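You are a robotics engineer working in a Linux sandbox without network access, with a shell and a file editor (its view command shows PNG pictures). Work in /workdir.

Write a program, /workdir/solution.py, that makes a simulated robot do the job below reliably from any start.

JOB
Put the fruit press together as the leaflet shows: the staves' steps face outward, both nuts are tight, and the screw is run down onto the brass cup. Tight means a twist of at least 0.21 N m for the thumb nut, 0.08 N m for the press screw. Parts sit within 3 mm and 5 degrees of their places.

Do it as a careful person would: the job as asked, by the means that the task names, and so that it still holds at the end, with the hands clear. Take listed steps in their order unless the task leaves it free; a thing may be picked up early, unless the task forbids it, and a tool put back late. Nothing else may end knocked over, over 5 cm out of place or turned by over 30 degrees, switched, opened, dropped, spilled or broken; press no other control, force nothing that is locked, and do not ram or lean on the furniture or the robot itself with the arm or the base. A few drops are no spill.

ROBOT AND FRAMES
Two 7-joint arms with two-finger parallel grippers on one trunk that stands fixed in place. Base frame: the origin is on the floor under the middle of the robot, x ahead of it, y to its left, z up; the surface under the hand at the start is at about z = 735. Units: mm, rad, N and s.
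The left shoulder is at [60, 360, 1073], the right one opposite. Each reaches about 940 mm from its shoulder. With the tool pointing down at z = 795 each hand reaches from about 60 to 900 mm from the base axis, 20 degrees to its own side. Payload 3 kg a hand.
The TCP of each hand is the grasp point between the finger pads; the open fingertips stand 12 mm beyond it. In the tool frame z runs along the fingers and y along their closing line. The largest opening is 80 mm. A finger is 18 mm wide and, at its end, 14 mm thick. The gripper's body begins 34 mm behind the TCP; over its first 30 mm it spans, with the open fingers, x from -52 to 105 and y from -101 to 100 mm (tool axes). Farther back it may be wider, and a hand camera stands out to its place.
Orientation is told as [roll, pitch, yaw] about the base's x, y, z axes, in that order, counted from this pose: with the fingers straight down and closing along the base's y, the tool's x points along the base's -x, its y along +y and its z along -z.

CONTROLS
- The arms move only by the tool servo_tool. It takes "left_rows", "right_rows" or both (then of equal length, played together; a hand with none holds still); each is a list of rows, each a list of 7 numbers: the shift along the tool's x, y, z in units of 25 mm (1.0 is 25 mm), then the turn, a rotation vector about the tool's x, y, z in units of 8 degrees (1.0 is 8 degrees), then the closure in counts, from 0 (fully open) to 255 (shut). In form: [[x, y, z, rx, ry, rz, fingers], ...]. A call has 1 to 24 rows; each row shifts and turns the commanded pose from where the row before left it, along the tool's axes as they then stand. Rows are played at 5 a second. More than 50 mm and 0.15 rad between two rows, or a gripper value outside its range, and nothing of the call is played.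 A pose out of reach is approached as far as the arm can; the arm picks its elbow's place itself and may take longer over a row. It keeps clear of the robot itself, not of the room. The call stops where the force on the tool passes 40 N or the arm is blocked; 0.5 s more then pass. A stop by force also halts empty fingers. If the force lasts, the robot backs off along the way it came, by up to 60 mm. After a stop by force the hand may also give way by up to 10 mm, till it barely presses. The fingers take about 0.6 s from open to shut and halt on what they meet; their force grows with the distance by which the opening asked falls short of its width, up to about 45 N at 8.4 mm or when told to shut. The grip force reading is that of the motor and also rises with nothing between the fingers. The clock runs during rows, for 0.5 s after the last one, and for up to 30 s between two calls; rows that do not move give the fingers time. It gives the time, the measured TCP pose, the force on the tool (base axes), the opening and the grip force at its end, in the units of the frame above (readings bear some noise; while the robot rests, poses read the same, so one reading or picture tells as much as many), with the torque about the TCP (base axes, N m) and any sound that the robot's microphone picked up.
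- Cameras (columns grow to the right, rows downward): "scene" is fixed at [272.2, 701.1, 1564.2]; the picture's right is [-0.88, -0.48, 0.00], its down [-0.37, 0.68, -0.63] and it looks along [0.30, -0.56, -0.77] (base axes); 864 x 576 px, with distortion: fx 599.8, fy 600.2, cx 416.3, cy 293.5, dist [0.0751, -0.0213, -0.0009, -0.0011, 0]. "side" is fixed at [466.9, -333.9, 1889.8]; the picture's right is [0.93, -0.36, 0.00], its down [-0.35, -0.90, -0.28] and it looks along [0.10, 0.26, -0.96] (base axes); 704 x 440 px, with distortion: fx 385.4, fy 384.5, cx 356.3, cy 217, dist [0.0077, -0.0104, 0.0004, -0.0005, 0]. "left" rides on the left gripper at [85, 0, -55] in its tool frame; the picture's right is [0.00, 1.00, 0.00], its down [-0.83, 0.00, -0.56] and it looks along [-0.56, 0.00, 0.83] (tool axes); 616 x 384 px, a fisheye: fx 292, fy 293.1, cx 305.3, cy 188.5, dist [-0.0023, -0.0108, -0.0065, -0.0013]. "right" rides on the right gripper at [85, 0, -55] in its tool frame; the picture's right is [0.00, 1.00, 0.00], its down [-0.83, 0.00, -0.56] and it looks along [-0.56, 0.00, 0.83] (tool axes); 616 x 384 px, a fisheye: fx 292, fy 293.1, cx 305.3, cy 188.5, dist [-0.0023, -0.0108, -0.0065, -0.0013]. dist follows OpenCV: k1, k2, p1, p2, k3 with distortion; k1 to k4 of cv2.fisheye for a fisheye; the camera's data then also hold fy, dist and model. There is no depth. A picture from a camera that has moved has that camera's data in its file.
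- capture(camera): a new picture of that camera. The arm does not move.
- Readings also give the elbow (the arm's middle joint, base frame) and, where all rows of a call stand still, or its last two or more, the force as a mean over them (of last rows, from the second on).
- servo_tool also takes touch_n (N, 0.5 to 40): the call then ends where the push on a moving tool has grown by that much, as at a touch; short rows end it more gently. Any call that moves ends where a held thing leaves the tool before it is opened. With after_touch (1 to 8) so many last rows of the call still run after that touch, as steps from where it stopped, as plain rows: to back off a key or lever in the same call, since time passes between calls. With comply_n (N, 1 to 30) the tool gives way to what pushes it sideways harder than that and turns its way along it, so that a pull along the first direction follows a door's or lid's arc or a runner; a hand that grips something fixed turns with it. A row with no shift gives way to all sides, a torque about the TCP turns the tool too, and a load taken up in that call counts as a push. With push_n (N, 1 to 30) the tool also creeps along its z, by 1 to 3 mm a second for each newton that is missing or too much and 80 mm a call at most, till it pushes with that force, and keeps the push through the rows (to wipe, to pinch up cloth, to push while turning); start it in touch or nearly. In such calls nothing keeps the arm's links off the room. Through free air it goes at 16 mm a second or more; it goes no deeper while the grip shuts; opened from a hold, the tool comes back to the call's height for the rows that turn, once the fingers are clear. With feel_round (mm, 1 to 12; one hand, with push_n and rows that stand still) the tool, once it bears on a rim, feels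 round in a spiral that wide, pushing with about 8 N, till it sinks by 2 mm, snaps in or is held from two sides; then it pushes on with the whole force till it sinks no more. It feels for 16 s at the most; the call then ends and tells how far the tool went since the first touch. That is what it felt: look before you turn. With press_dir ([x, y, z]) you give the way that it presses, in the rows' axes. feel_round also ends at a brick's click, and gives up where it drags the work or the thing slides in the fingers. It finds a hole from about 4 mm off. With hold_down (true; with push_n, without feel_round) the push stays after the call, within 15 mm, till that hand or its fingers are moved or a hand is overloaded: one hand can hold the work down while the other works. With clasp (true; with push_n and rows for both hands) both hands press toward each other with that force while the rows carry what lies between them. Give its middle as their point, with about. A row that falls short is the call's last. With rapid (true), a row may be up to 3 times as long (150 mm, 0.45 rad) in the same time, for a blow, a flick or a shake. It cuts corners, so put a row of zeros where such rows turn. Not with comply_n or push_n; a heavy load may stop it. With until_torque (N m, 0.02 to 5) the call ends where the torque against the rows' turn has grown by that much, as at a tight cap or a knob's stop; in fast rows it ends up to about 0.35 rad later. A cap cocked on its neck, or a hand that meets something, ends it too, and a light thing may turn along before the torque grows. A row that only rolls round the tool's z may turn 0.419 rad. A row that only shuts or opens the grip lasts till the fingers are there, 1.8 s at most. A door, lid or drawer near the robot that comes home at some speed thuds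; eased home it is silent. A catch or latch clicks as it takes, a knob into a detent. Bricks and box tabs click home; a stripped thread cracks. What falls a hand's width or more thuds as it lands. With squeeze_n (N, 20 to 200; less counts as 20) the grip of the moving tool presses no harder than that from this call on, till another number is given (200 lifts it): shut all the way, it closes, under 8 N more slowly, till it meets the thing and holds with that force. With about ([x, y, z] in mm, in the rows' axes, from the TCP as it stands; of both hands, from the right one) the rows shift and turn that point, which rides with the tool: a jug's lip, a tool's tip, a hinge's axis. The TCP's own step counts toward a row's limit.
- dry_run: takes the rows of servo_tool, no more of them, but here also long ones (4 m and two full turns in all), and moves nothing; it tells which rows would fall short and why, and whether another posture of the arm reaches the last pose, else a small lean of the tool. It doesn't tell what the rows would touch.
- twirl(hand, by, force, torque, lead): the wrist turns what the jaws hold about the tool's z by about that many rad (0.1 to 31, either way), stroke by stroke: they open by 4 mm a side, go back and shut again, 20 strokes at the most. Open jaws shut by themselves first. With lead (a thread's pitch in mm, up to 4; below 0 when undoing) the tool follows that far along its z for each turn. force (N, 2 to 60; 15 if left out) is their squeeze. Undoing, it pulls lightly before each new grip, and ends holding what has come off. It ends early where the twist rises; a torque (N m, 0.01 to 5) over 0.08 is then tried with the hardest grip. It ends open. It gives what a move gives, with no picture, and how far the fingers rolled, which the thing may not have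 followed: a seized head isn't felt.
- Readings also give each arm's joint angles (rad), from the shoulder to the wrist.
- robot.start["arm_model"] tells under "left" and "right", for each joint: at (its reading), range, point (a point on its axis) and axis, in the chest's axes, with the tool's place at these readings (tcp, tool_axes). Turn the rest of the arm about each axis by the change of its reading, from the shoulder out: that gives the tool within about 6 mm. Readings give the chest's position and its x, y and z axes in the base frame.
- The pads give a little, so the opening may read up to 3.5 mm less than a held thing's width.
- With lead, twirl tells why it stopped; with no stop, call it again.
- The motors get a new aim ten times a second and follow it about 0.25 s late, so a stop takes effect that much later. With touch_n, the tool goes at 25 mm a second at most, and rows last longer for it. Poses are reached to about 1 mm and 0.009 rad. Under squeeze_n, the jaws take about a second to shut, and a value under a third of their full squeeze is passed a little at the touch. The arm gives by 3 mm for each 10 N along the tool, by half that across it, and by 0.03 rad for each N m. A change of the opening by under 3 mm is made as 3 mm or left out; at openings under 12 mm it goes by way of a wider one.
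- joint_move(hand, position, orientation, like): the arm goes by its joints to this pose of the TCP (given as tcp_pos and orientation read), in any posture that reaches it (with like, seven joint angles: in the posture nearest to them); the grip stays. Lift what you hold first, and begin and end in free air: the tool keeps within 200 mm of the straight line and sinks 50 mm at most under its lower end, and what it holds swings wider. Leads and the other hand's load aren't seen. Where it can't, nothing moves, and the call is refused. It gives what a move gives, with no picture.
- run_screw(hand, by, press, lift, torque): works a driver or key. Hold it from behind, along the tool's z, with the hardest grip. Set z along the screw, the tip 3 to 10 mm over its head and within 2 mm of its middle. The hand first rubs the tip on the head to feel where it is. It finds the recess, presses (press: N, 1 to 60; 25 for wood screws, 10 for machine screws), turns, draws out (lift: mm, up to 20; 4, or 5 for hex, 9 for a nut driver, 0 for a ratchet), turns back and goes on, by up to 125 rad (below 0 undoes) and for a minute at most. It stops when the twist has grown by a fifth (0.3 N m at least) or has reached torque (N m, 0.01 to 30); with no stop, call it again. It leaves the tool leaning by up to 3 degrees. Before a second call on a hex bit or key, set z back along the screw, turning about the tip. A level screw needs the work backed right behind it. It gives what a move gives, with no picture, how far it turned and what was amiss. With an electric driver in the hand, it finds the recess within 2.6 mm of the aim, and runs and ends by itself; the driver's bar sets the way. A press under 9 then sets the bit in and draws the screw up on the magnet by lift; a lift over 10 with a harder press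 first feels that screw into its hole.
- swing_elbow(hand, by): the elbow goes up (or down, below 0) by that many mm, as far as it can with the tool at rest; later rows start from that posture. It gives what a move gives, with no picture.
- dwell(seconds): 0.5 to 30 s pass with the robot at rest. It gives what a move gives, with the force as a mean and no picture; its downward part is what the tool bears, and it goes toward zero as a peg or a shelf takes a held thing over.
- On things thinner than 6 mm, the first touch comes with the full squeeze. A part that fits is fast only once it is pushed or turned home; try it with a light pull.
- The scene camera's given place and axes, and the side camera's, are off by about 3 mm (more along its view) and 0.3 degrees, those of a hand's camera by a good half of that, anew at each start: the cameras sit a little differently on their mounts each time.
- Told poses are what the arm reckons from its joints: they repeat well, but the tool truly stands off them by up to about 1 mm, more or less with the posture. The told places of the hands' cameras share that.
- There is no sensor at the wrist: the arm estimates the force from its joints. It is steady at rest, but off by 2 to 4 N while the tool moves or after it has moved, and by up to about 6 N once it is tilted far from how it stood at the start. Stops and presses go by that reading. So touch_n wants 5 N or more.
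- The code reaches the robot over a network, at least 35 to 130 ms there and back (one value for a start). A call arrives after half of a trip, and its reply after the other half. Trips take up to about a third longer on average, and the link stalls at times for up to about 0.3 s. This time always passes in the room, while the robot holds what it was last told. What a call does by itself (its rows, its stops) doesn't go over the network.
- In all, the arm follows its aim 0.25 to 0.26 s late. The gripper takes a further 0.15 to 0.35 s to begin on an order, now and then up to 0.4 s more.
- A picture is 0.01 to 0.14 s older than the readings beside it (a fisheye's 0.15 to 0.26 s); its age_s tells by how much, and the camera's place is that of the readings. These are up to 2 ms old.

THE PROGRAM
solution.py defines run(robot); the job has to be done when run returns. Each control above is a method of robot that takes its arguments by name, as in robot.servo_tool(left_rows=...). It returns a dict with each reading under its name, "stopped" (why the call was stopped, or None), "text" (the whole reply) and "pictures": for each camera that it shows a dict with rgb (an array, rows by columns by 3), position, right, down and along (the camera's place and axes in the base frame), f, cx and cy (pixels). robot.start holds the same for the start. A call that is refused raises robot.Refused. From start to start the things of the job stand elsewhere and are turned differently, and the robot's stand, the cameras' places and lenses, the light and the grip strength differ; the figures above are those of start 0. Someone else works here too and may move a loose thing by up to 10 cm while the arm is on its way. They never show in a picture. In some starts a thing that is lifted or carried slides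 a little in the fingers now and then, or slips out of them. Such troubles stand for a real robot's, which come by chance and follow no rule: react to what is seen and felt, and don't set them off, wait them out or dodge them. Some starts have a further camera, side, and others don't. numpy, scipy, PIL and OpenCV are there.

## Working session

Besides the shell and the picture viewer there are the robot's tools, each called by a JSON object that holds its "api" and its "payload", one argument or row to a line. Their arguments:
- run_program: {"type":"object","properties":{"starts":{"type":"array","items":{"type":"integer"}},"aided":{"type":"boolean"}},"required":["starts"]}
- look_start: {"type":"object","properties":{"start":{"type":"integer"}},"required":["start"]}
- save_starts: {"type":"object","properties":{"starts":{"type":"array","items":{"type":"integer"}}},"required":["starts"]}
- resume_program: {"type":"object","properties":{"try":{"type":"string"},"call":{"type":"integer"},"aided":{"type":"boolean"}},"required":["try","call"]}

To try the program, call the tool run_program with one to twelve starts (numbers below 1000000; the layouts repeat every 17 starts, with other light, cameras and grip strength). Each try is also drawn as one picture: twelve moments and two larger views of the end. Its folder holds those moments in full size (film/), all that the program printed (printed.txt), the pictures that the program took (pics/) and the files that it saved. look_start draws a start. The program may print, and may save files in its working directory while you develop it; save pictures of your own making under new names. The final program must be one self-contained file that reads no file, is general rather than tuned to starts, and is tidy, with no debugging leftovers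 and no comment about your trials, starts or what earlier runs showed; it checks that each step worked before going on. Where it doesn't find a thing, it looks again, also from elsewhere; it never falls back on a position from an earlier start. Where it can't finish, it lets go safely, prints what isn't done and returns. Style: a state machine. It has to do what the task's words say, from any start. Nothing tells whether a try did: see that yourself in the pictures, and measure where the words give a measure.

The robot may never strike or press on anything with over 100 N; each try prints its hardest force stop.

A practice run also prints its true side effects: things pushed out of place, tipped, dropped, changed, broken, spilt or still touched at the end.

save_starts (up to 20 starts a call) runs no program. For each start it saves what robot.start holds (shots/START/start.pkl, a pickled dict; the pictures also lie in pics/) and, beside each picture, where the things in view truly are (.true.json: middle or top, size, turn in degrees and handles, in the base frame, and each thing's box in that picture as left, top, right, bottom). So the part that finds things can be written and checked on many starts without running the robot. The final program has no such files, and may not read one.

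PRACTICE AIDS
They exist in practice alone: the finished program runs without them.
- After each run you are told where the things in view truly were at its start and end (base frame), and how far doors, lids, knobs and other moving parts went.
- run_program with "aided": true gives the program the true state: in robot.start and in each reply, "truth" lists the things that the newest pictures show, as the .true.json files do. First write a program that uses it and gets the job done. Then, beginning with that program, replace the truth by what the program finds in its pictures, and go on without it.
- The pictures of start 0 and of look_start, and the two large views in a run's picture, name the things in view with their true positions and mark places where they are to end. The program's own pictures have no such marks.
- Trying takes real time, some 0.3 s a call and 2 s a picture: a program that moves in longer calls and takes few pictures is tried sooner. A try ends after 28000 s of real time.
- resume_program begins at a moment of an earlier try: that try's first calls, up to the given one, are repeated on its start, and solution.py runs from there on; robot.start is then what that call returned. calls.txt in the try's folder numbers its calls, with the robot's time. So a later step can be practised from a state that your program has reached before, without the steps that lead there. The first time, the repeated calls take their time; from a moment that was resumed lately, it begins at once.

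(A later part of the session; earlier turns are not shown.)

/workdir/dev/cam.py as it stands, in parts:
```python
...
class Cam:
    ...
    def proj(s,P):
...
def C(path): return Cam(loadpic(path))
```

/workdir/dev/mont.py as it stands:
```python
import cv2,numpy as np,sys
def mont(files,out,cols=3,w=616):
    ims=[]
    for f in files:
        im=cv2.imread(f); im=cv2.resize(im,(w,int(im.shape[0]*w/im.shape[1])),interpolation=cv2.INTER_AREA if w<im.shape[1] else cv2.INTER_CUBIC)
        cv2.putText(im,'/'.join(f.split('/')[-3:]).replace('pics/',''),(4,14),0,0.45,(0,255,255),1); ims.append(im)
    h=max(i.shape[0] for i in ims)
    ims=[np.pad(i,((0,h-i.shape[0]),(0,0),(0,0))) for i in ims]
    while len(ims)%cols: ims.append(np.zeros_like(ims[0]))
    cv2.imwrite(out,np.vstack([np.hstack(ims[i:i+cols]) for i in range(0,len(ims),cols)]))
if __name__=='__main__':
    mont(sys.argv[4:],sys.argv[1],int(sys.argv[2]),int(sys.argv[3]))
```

View /workdir/out/a.png

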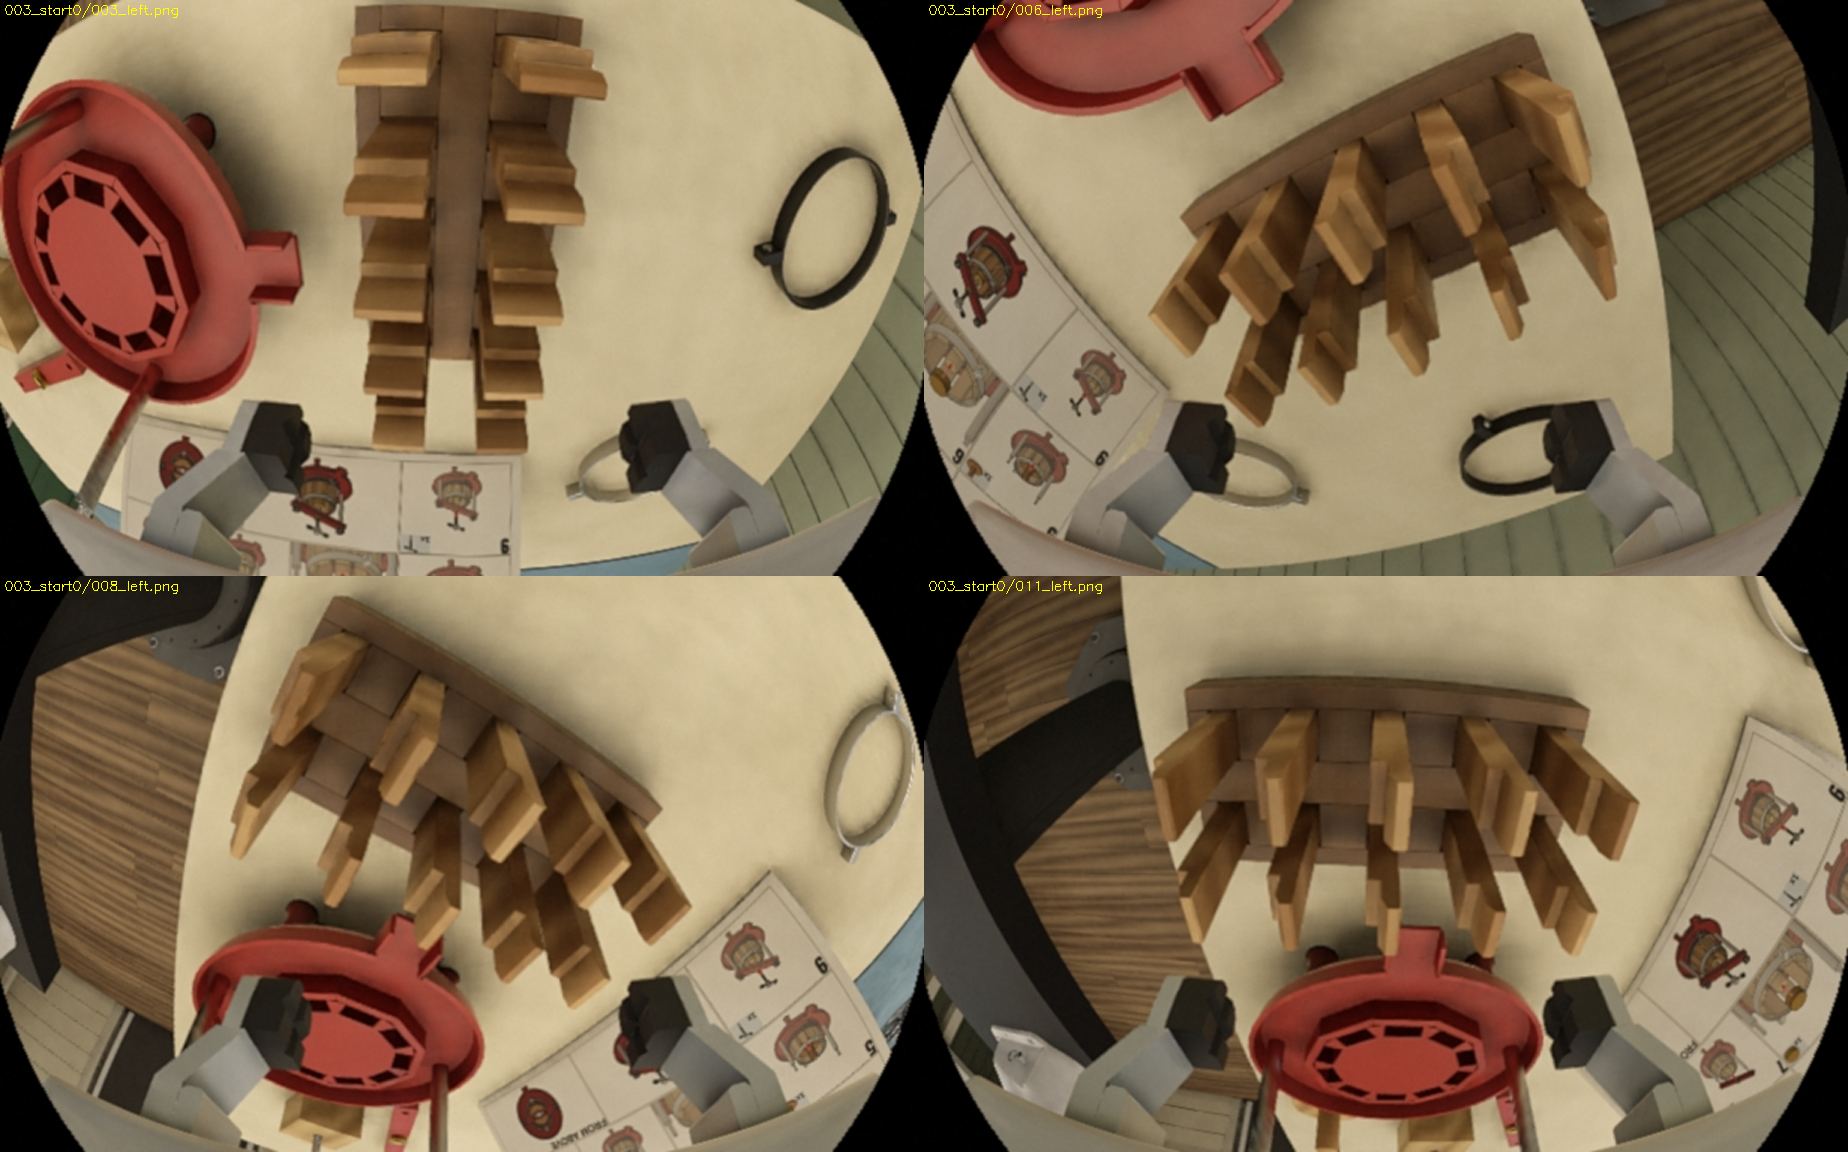

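View /workdir/out/b.png

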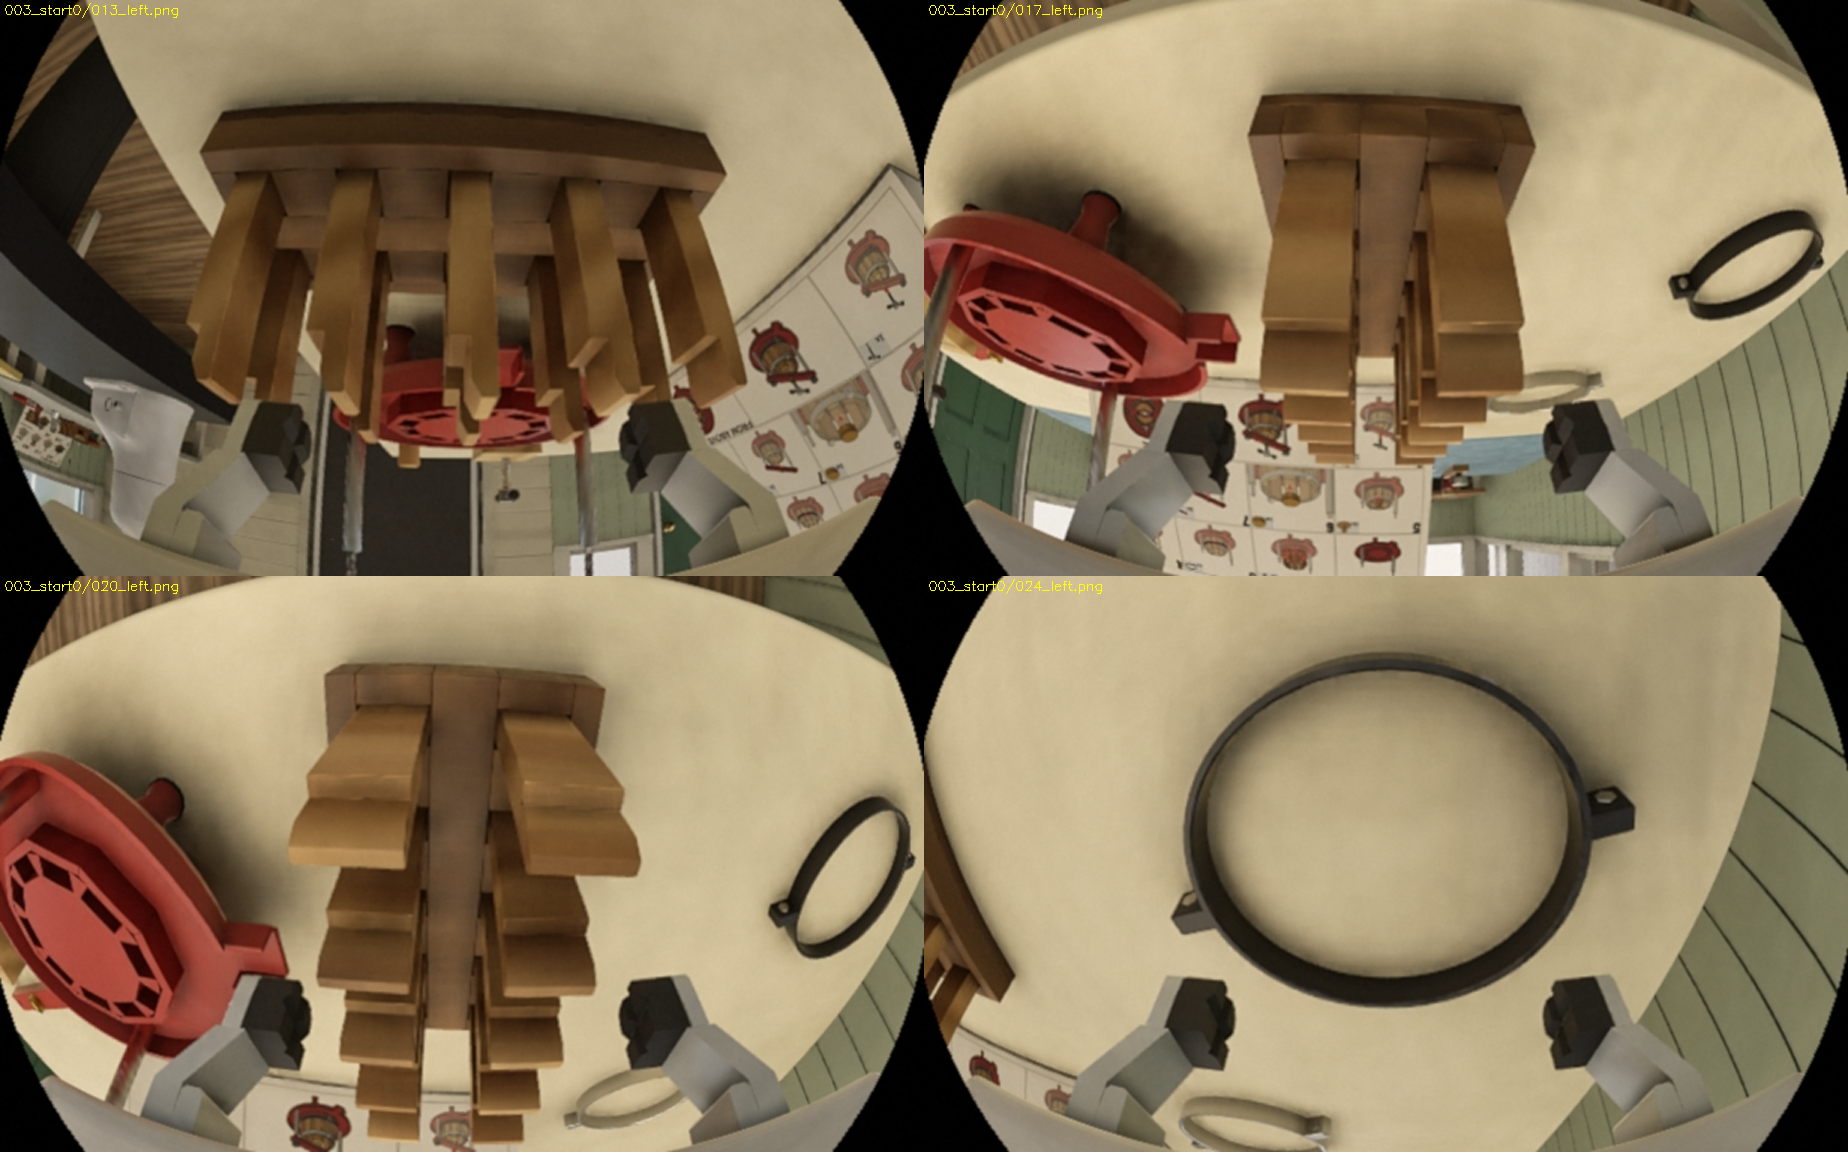

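View /workdir/out/c.png

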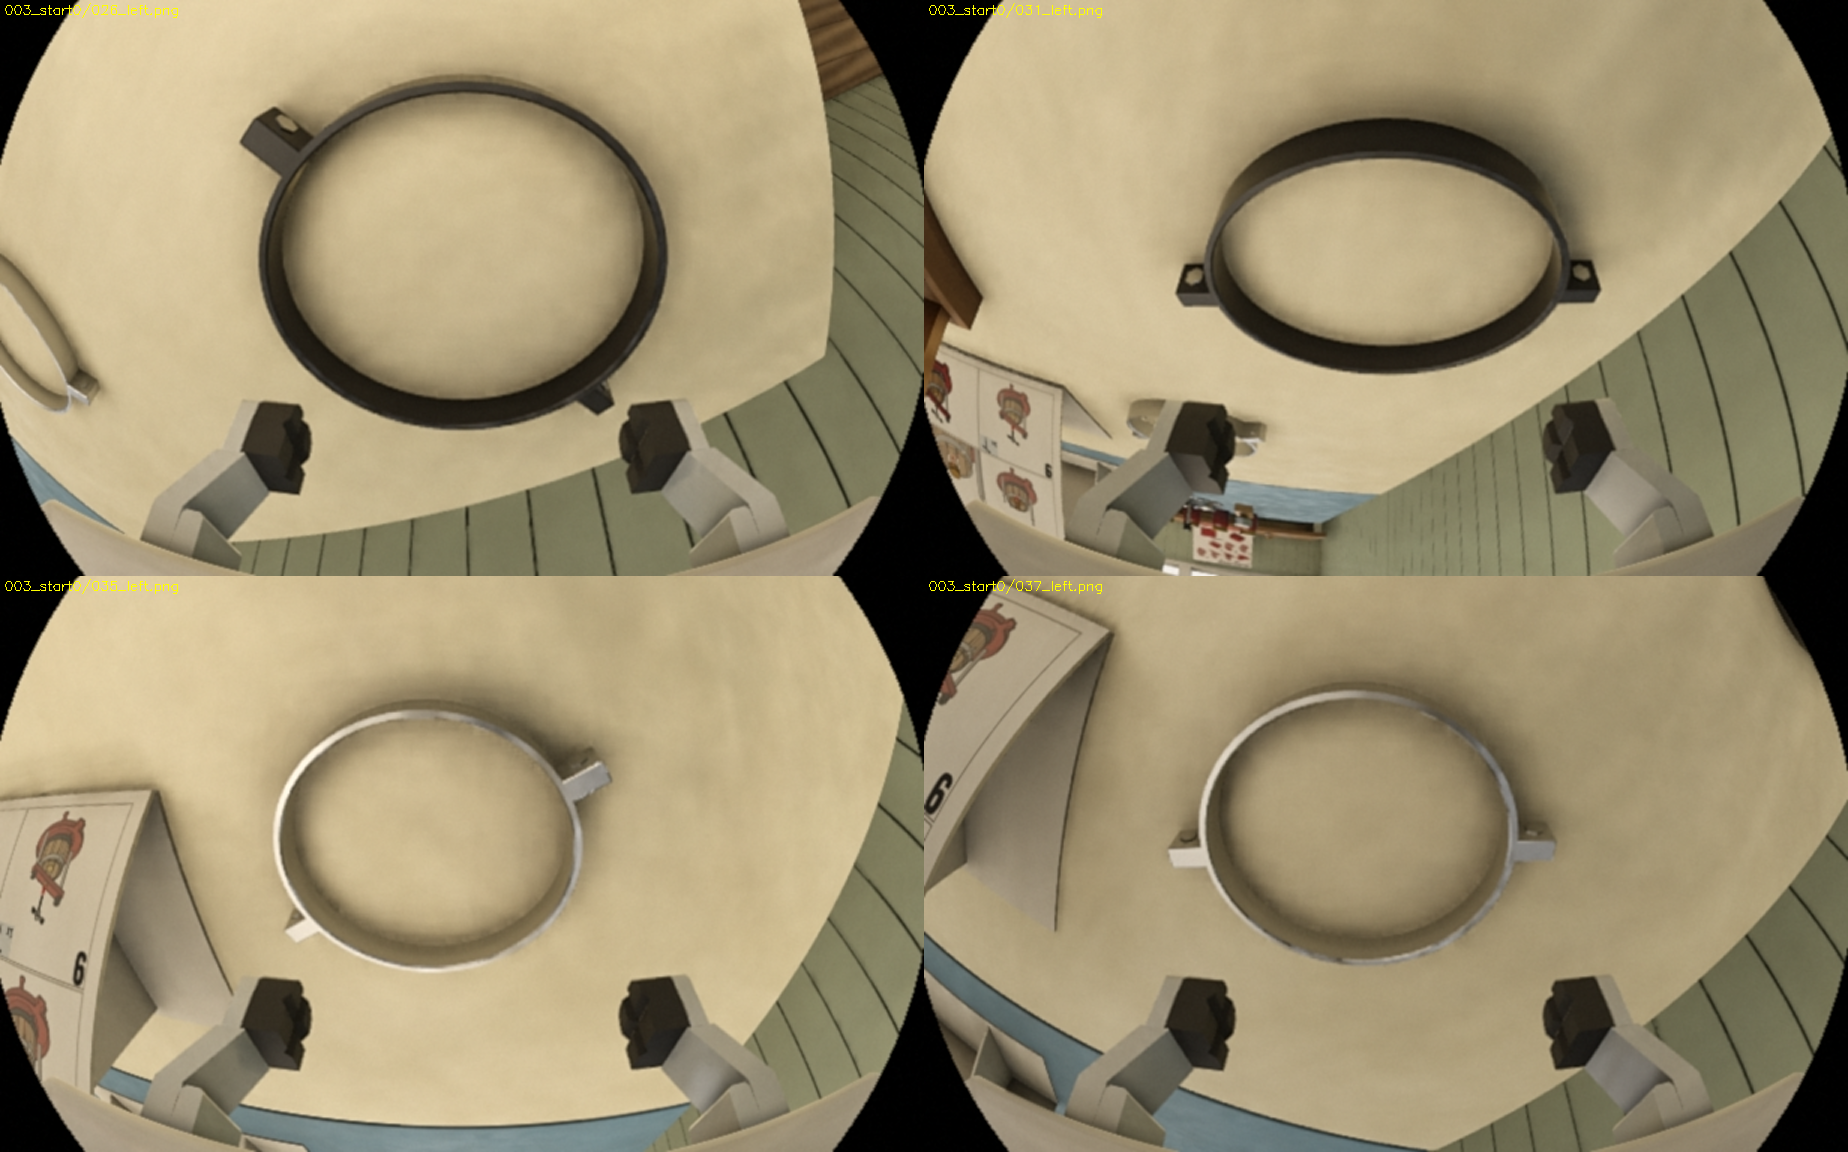

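```bash
cd /workdir; d=runs/003_start0/pics; python3 dev/mont.py out/a.png 2 924 $d/0{42,47,54,59}_right.png;  python3 dev/mont.py out/b.png 2 924 $d/0{63,65,70,72}_right.png; python3 dev/mont.py out/c.png 2 924 $d/0{76,81,84,89}_right.png
```

```text
(no output)
```

View /workdir/out/a.png

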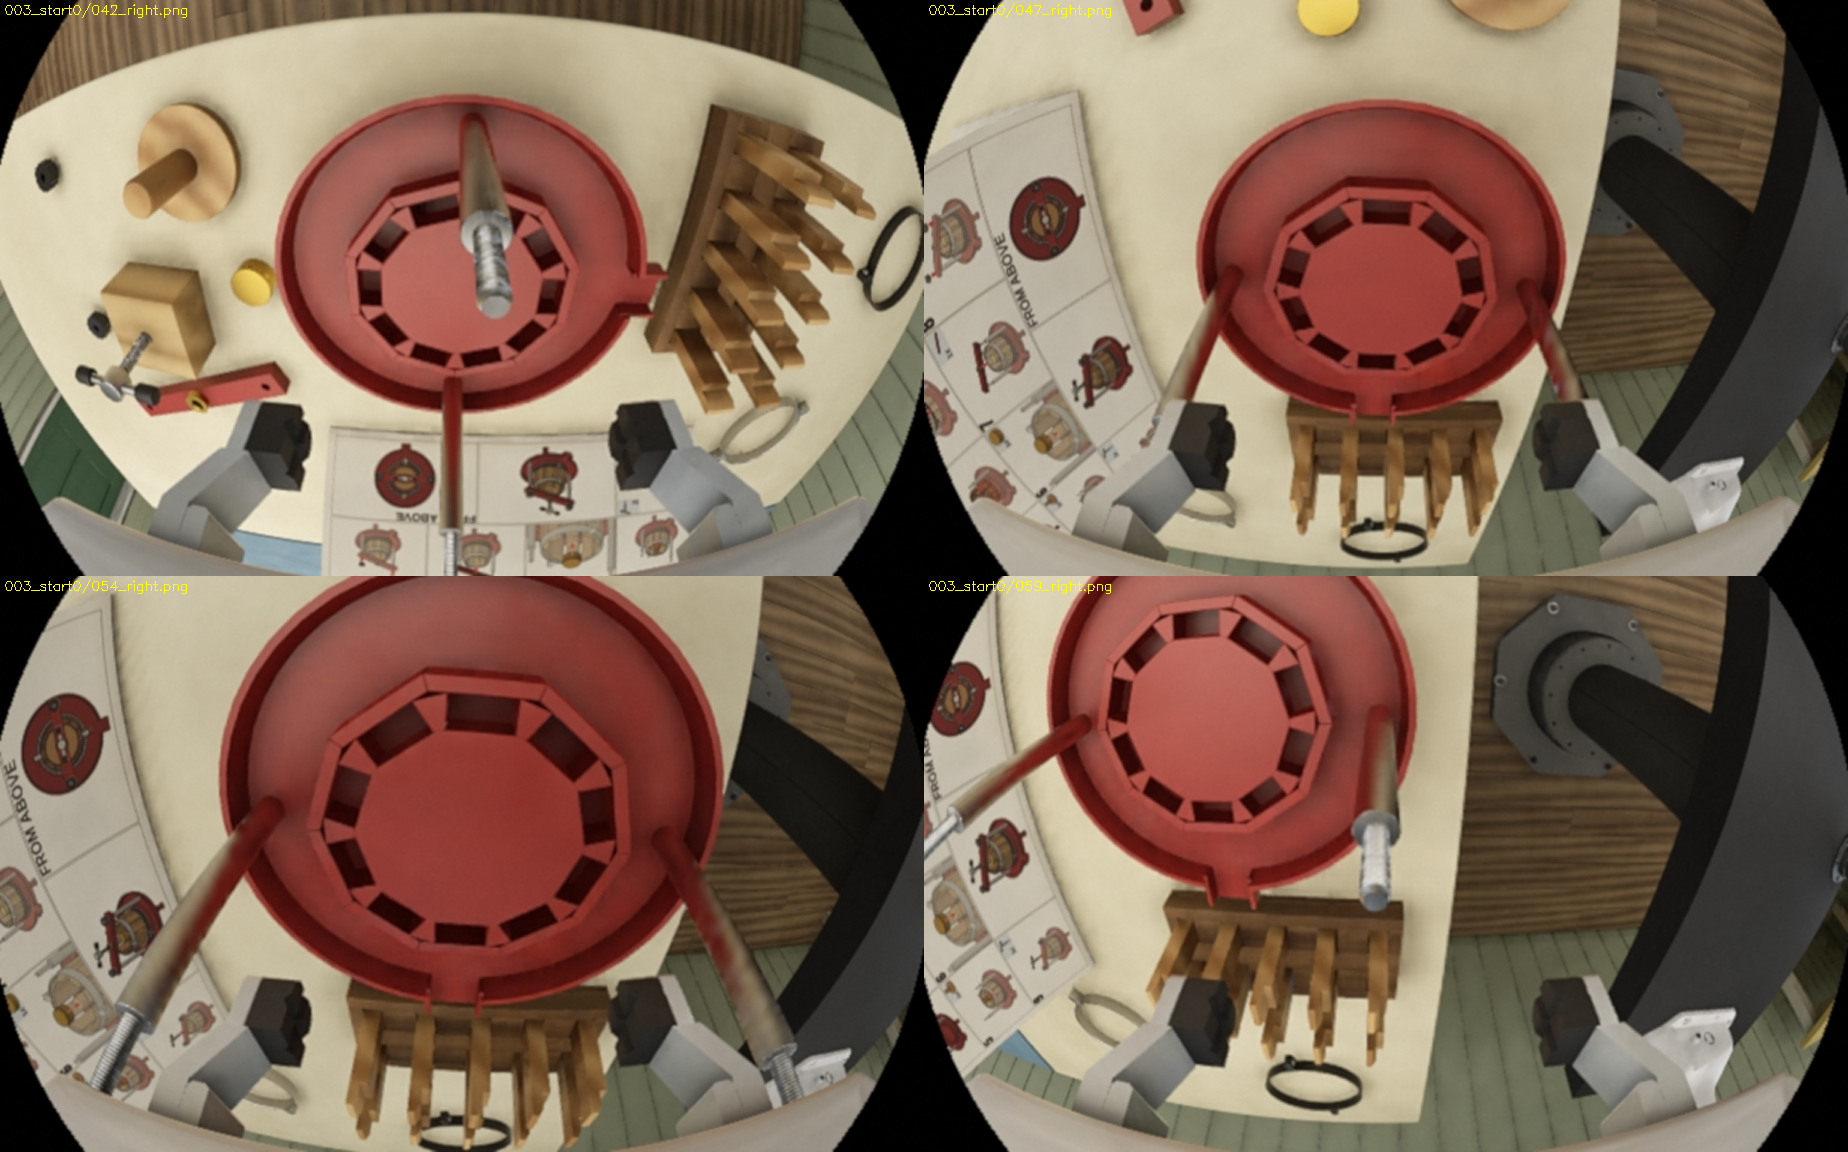

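View /workdir/out/b.png

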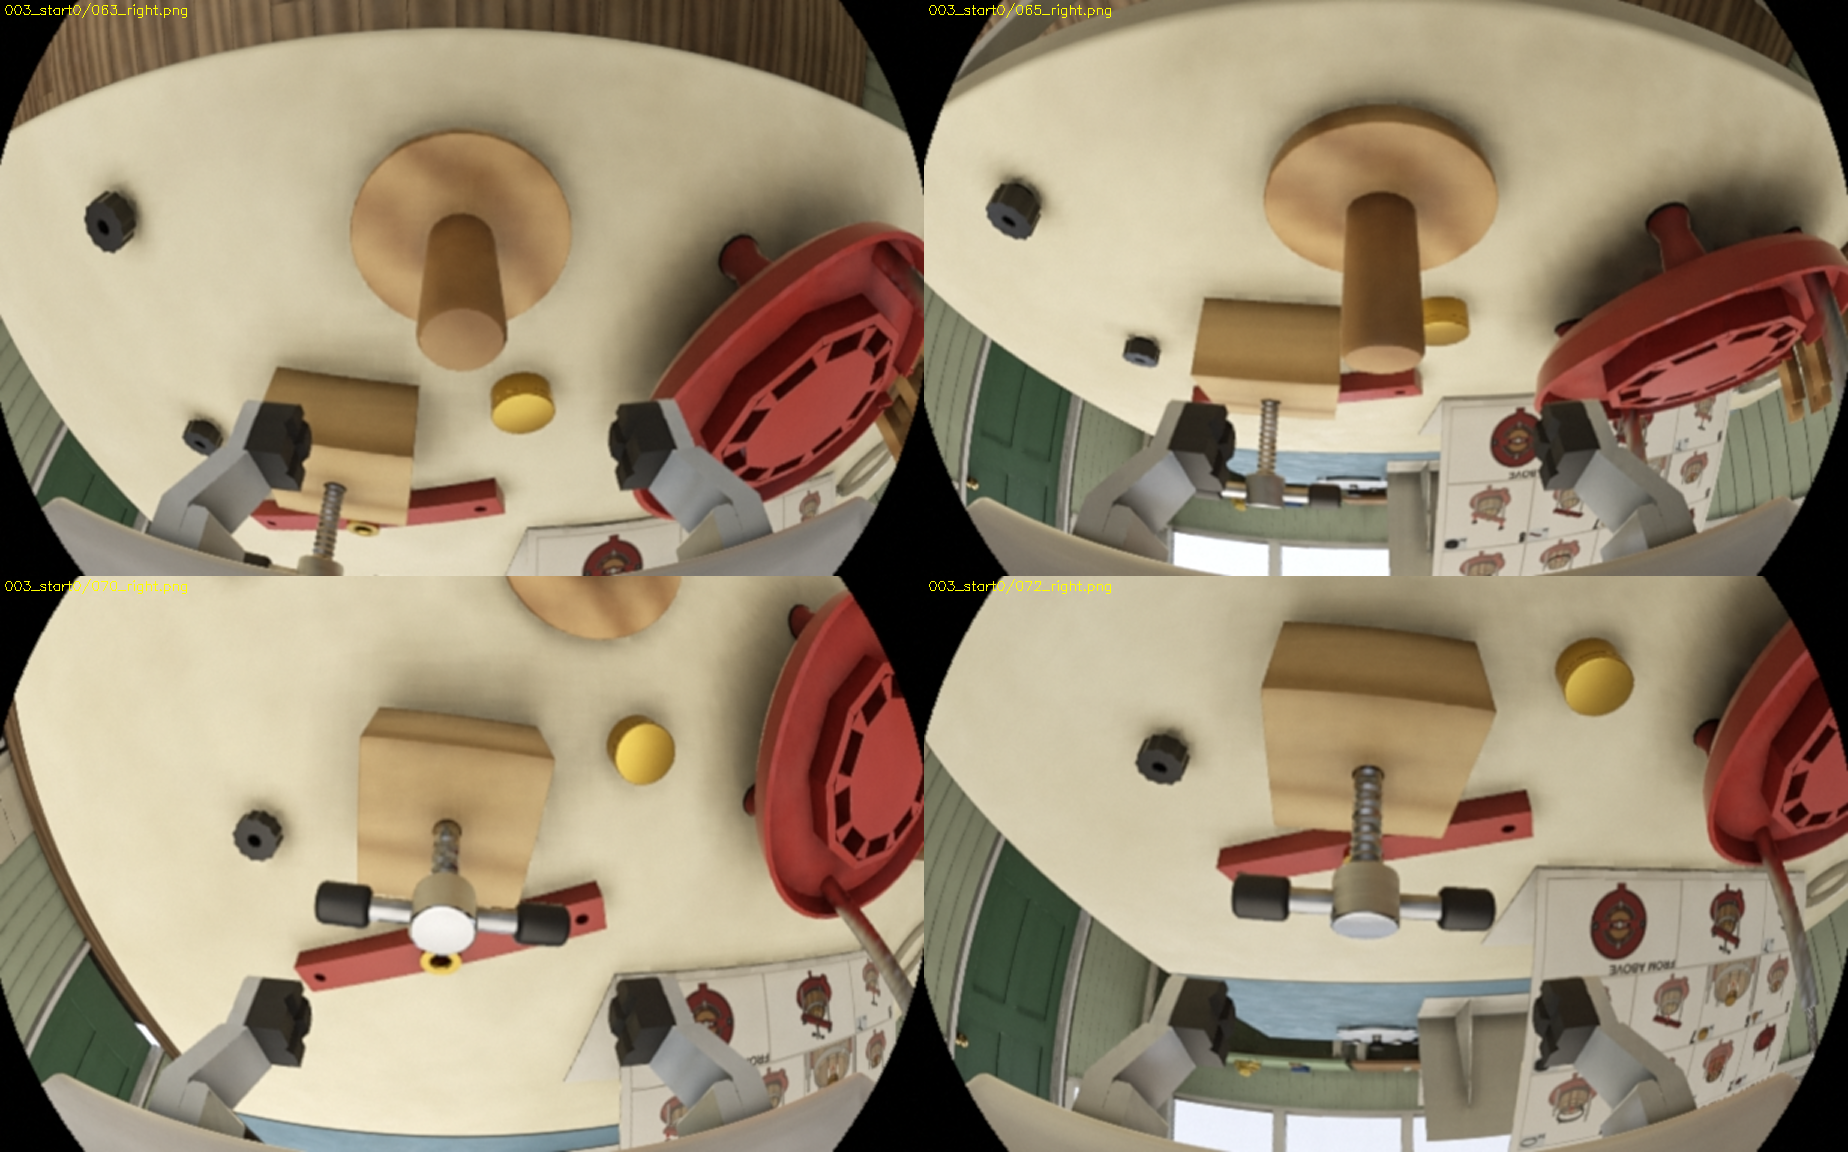

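View /workdir/out/c.png

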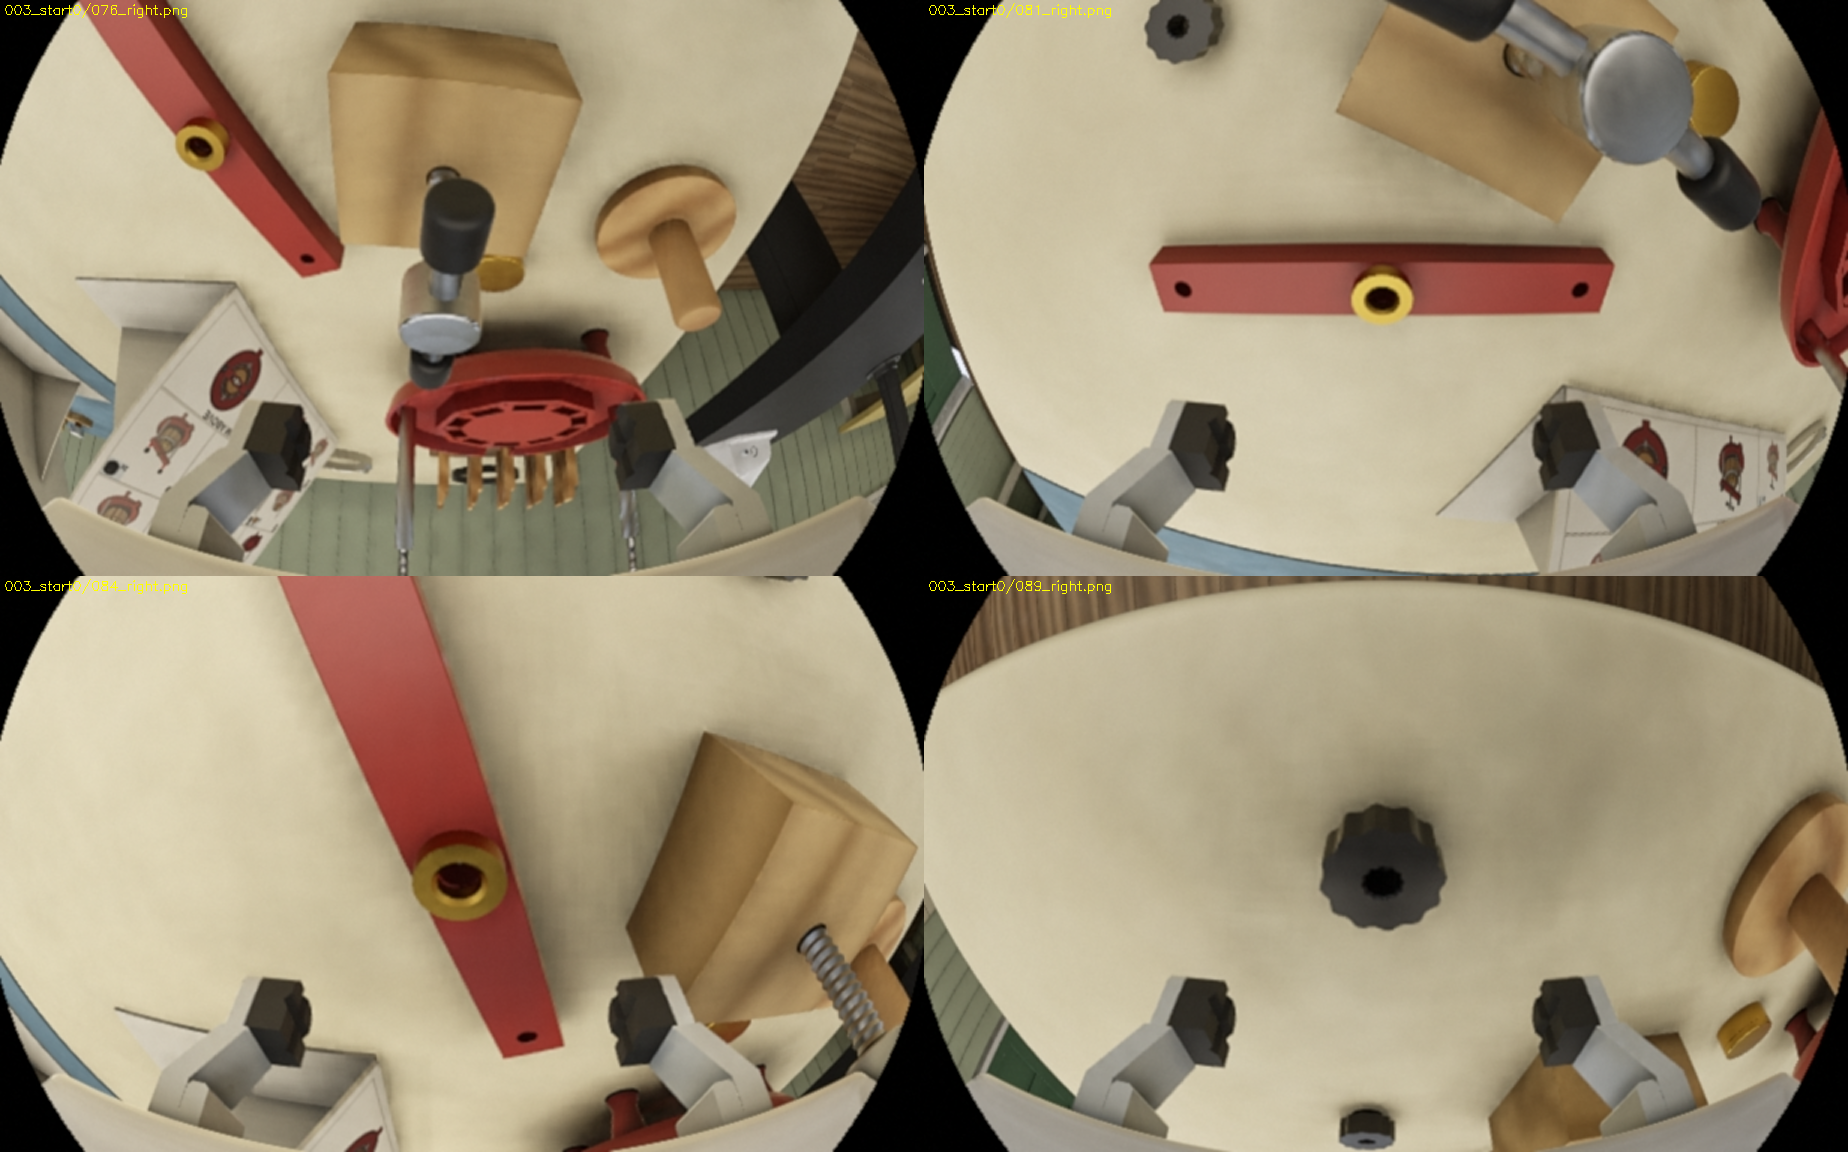

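```bash
cd /workdir; cat > dev/view.py <<'E'
from cam import *
def crop(c,x0,y0,x1,y1,s=6,pts=None,gain=1.0,grid=True):
    im=c.rgb[:,:,::-1]
    M=np.array([[s,0,-x0*s],[0,s,-y0*s]],float)
    o=cv2.warpAffine(im,M,((x1-x0)*s,(y1-y0)*s),flags=cv2.INTER_CUBIC)
    if gain!=1: o=np.clip(255*(o/255.)**(1/gain),0,255).astype(np.uint8)
    if grid:
        for x in range((x0+9)//10*10,x1,10): cv2.line(o,((x-x0)*s,0),((x-x0)*s,6),(0,255,0)); x%20==0 and cv2.putText(o,str(x),((x-x0)*s-12,18),0,.4,(0,255,0))
        for y in range((y0+9)//10*10,y1,10): cv2.line(o,(0,(y-y0)*s),(6,(y-y0)*s),(0,255,0)); y%20==0 and cv2.putText(o,str(y),(8,(y-y0)*s+4),0,.4,(0,255,0))
    if pts is not None:
        for u in np.asarray(pts).reshape(-1,2):
            cv2.circle(o,(int(round((u[0]-x0)*s*16)),int(round((u[1]-y0)*s*16))),14,(255,255,0),-1,cv2.LINE_AA,4)
    return o
def plane(c,o,u,v,w,h,s=6,gain=1.0,step=10):
    """rectify picture on the plane o+a*u+b*v, a in w range, b in h range (b up)"""
    A,B=np.meshgrid(np.arange(w[0],w[1],1/s),np.arange(h[1],h[0],-1/s))
    P=np.array(o,float)+A[...,None]*np.array(u,float)+B[...,None]*np.array(v,float)
    uv=c.proj(P).astype(np.float32)
    im=cv2.remap(c.rgb[:,:,::-1].copy(),uv[...,0],uv[...,1],cv2.INTER_CUBIC)
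    if gain!=1: im=np.clip(255*(im/255.)**(1/gain),0,255).astype(np.uint8)
    for a in range(-(-int(w[0])//step)*step,int(w[1]),step):
        cv2.putText(im,str(a),(int((a-w[0])*s)-8,12),0,.35,(0,255,0))
        for b in range(-(-int(h[0])//step)*step,int(h[1]),step):
            cv2.circle(im,(int((a-w[0])*s),int((h[1]-b)*s)),1,(0,255,0),-1)
    for b in range(-(-int(h[0])//step)*step,int(h[1]),step): cv2.putText(im,str(b),(0,int((h[1]-b)*s)+4),0,.35,(0,255,0))
    return im
def tile(ims,out,cols=99):
    h=max(i.shape[0] for i in ims); w=max(i.shape[1] for i in ims)
    if cols>=len(ims): cv2.imwrite(out,np.hstack([np.pad(i,((0,h-i.shape[0]),(0,4),(0,0))) for i in ims])); return
    ims=[np.pad(i,((0,h+2-i.shape[0]),(0,w+2-i.shape[1]),(0,0))) for i in ims]
    while len(ims)%cols: ims.append(np.zeros_like(ims[0]))
    cv2.imwrite(out,np.vstack([np.hstack(ims[i:i+cols]) for i in range(0,len(ims),cols)]))
E
cd dev; python3 -c "
from view import *
d='../runs/003_start0/pics/'
c=C(d+'013_left.png'); a=np.radians(-2.8); u=np.array([np.cos(a),np.sin(a),0]); n=np.array([-u[1],u[0],0])
o=np.array([571,125,0.])+13*n
i1=plane(c,o,u,[0,0,1],(-60,60),(730,860),7,1.3)
c=C(d+'017_left.png'); o=np.array([486,103.5,0.])-7*u
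i2=plane(c,o,n,[0,0,1],(-60,60),(730,860),7,1.3)
tile([i1,i2],'../out/a.png')
"
```

```text
(no output)
```

View /workdir/out/a.png

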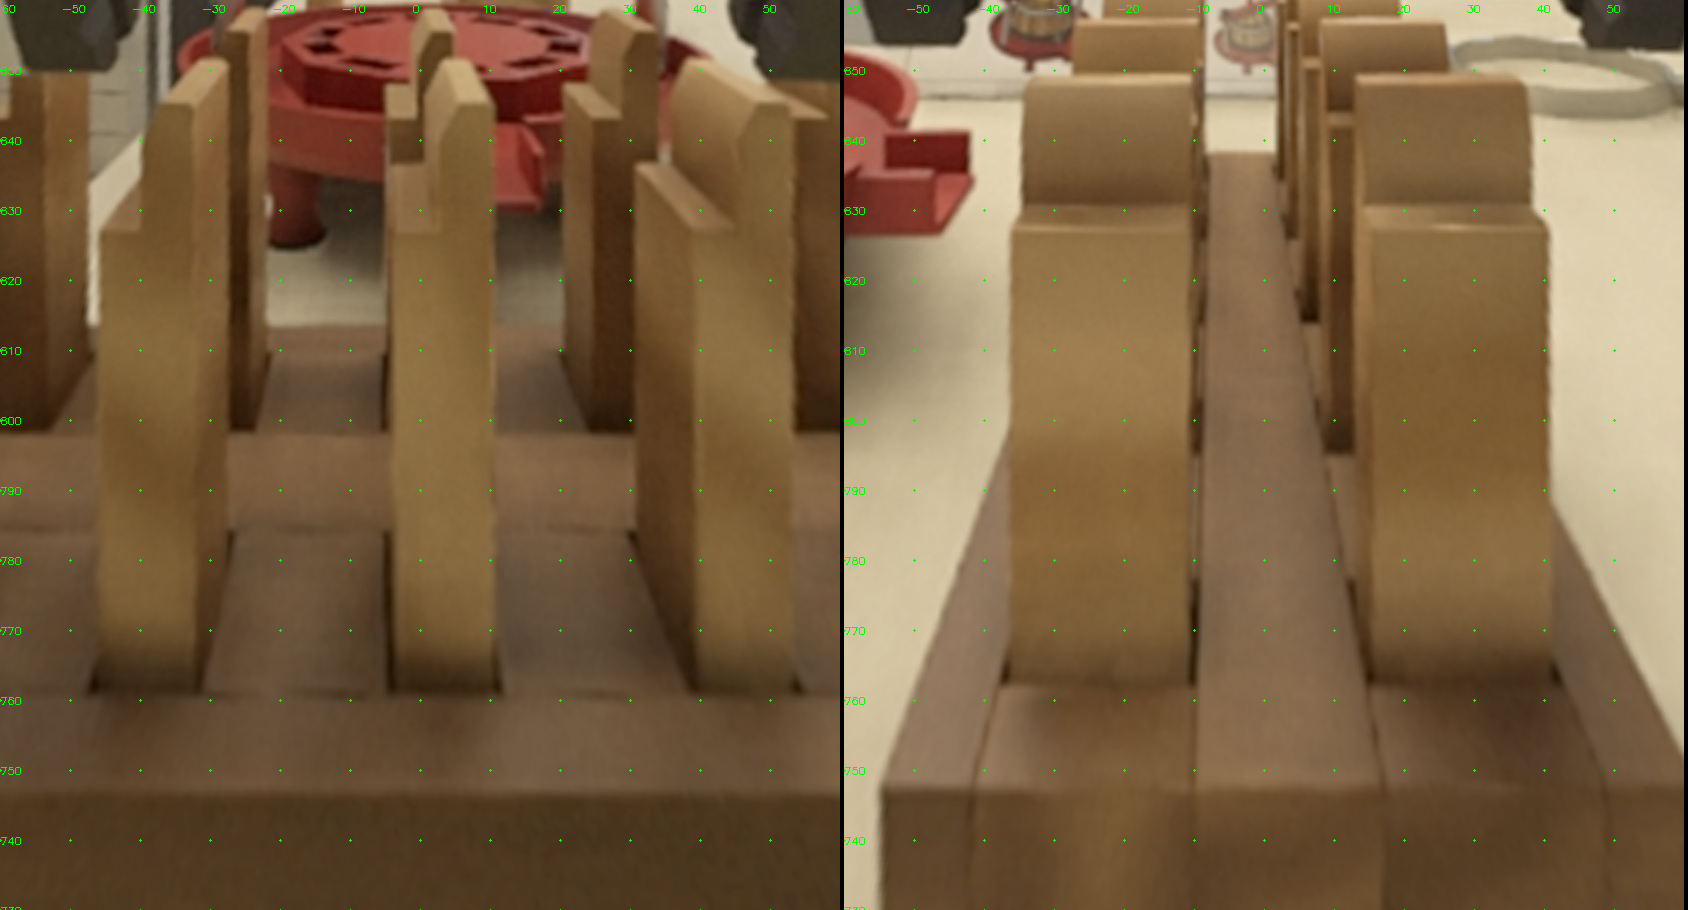

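```bash
cd /workdir/dev; python3 -c "
from view import *
d='../runs/003_start0/pics/'
a=C(d+'047_right.png'); b=C(d+'054_right.png'); c=C(d+'059_right.png'); e=C(d+'042_right.png')
f=lambda x,y,ox,oy:((x-ox)/1.5,(y-oy)/1.5)
print(tri([(a,f(1348,188,924,0)),(b,f(425,674,0,576)),(c,f(1157,601,924,576))]))
print(tri([(a,f(1430,190,924,0)),(b,f(547,679,0,576)),(c,f(1236,597,924,576))]))
print('posttop',tri([(e,f(494,301,0,0)),(c,f(1375,897,924,576))]))
print('shoulder',tri([(e,f(486,232,0,0)),(c,f(1375,829,924,576))]))
ims=[plane(k,[581,-123,790],[1,0,0],[0,1,0],(-75,75),(-75,75),6,1.3) for k in (b,c)]
tile(ims,'../out/a.png')
"
```

```text
(array([ 597.92633408, -191.10459651,  800.12401429]), [array([ 0.7, -0.1]), array([-0.5, -0.8]), array([-0.3,  0.7])])
(array([ 554.35682176, -187.48674783,  794.32780456]), [array([ 0.5, -0. ]), array([-1.9,  2.5]), array([ 0.6, -1.9])])
posttop (array([ 483.19973516, -117.32862361,  942.8609027 ]), [array([-0.5, -0.7]), array([-0.4,  0.6])])
shoulder (array([ 483.66773298, -117.23651852,  912.15614191]), [array([-0.4, -0.4]), array([-0.3,  0.4])])
```

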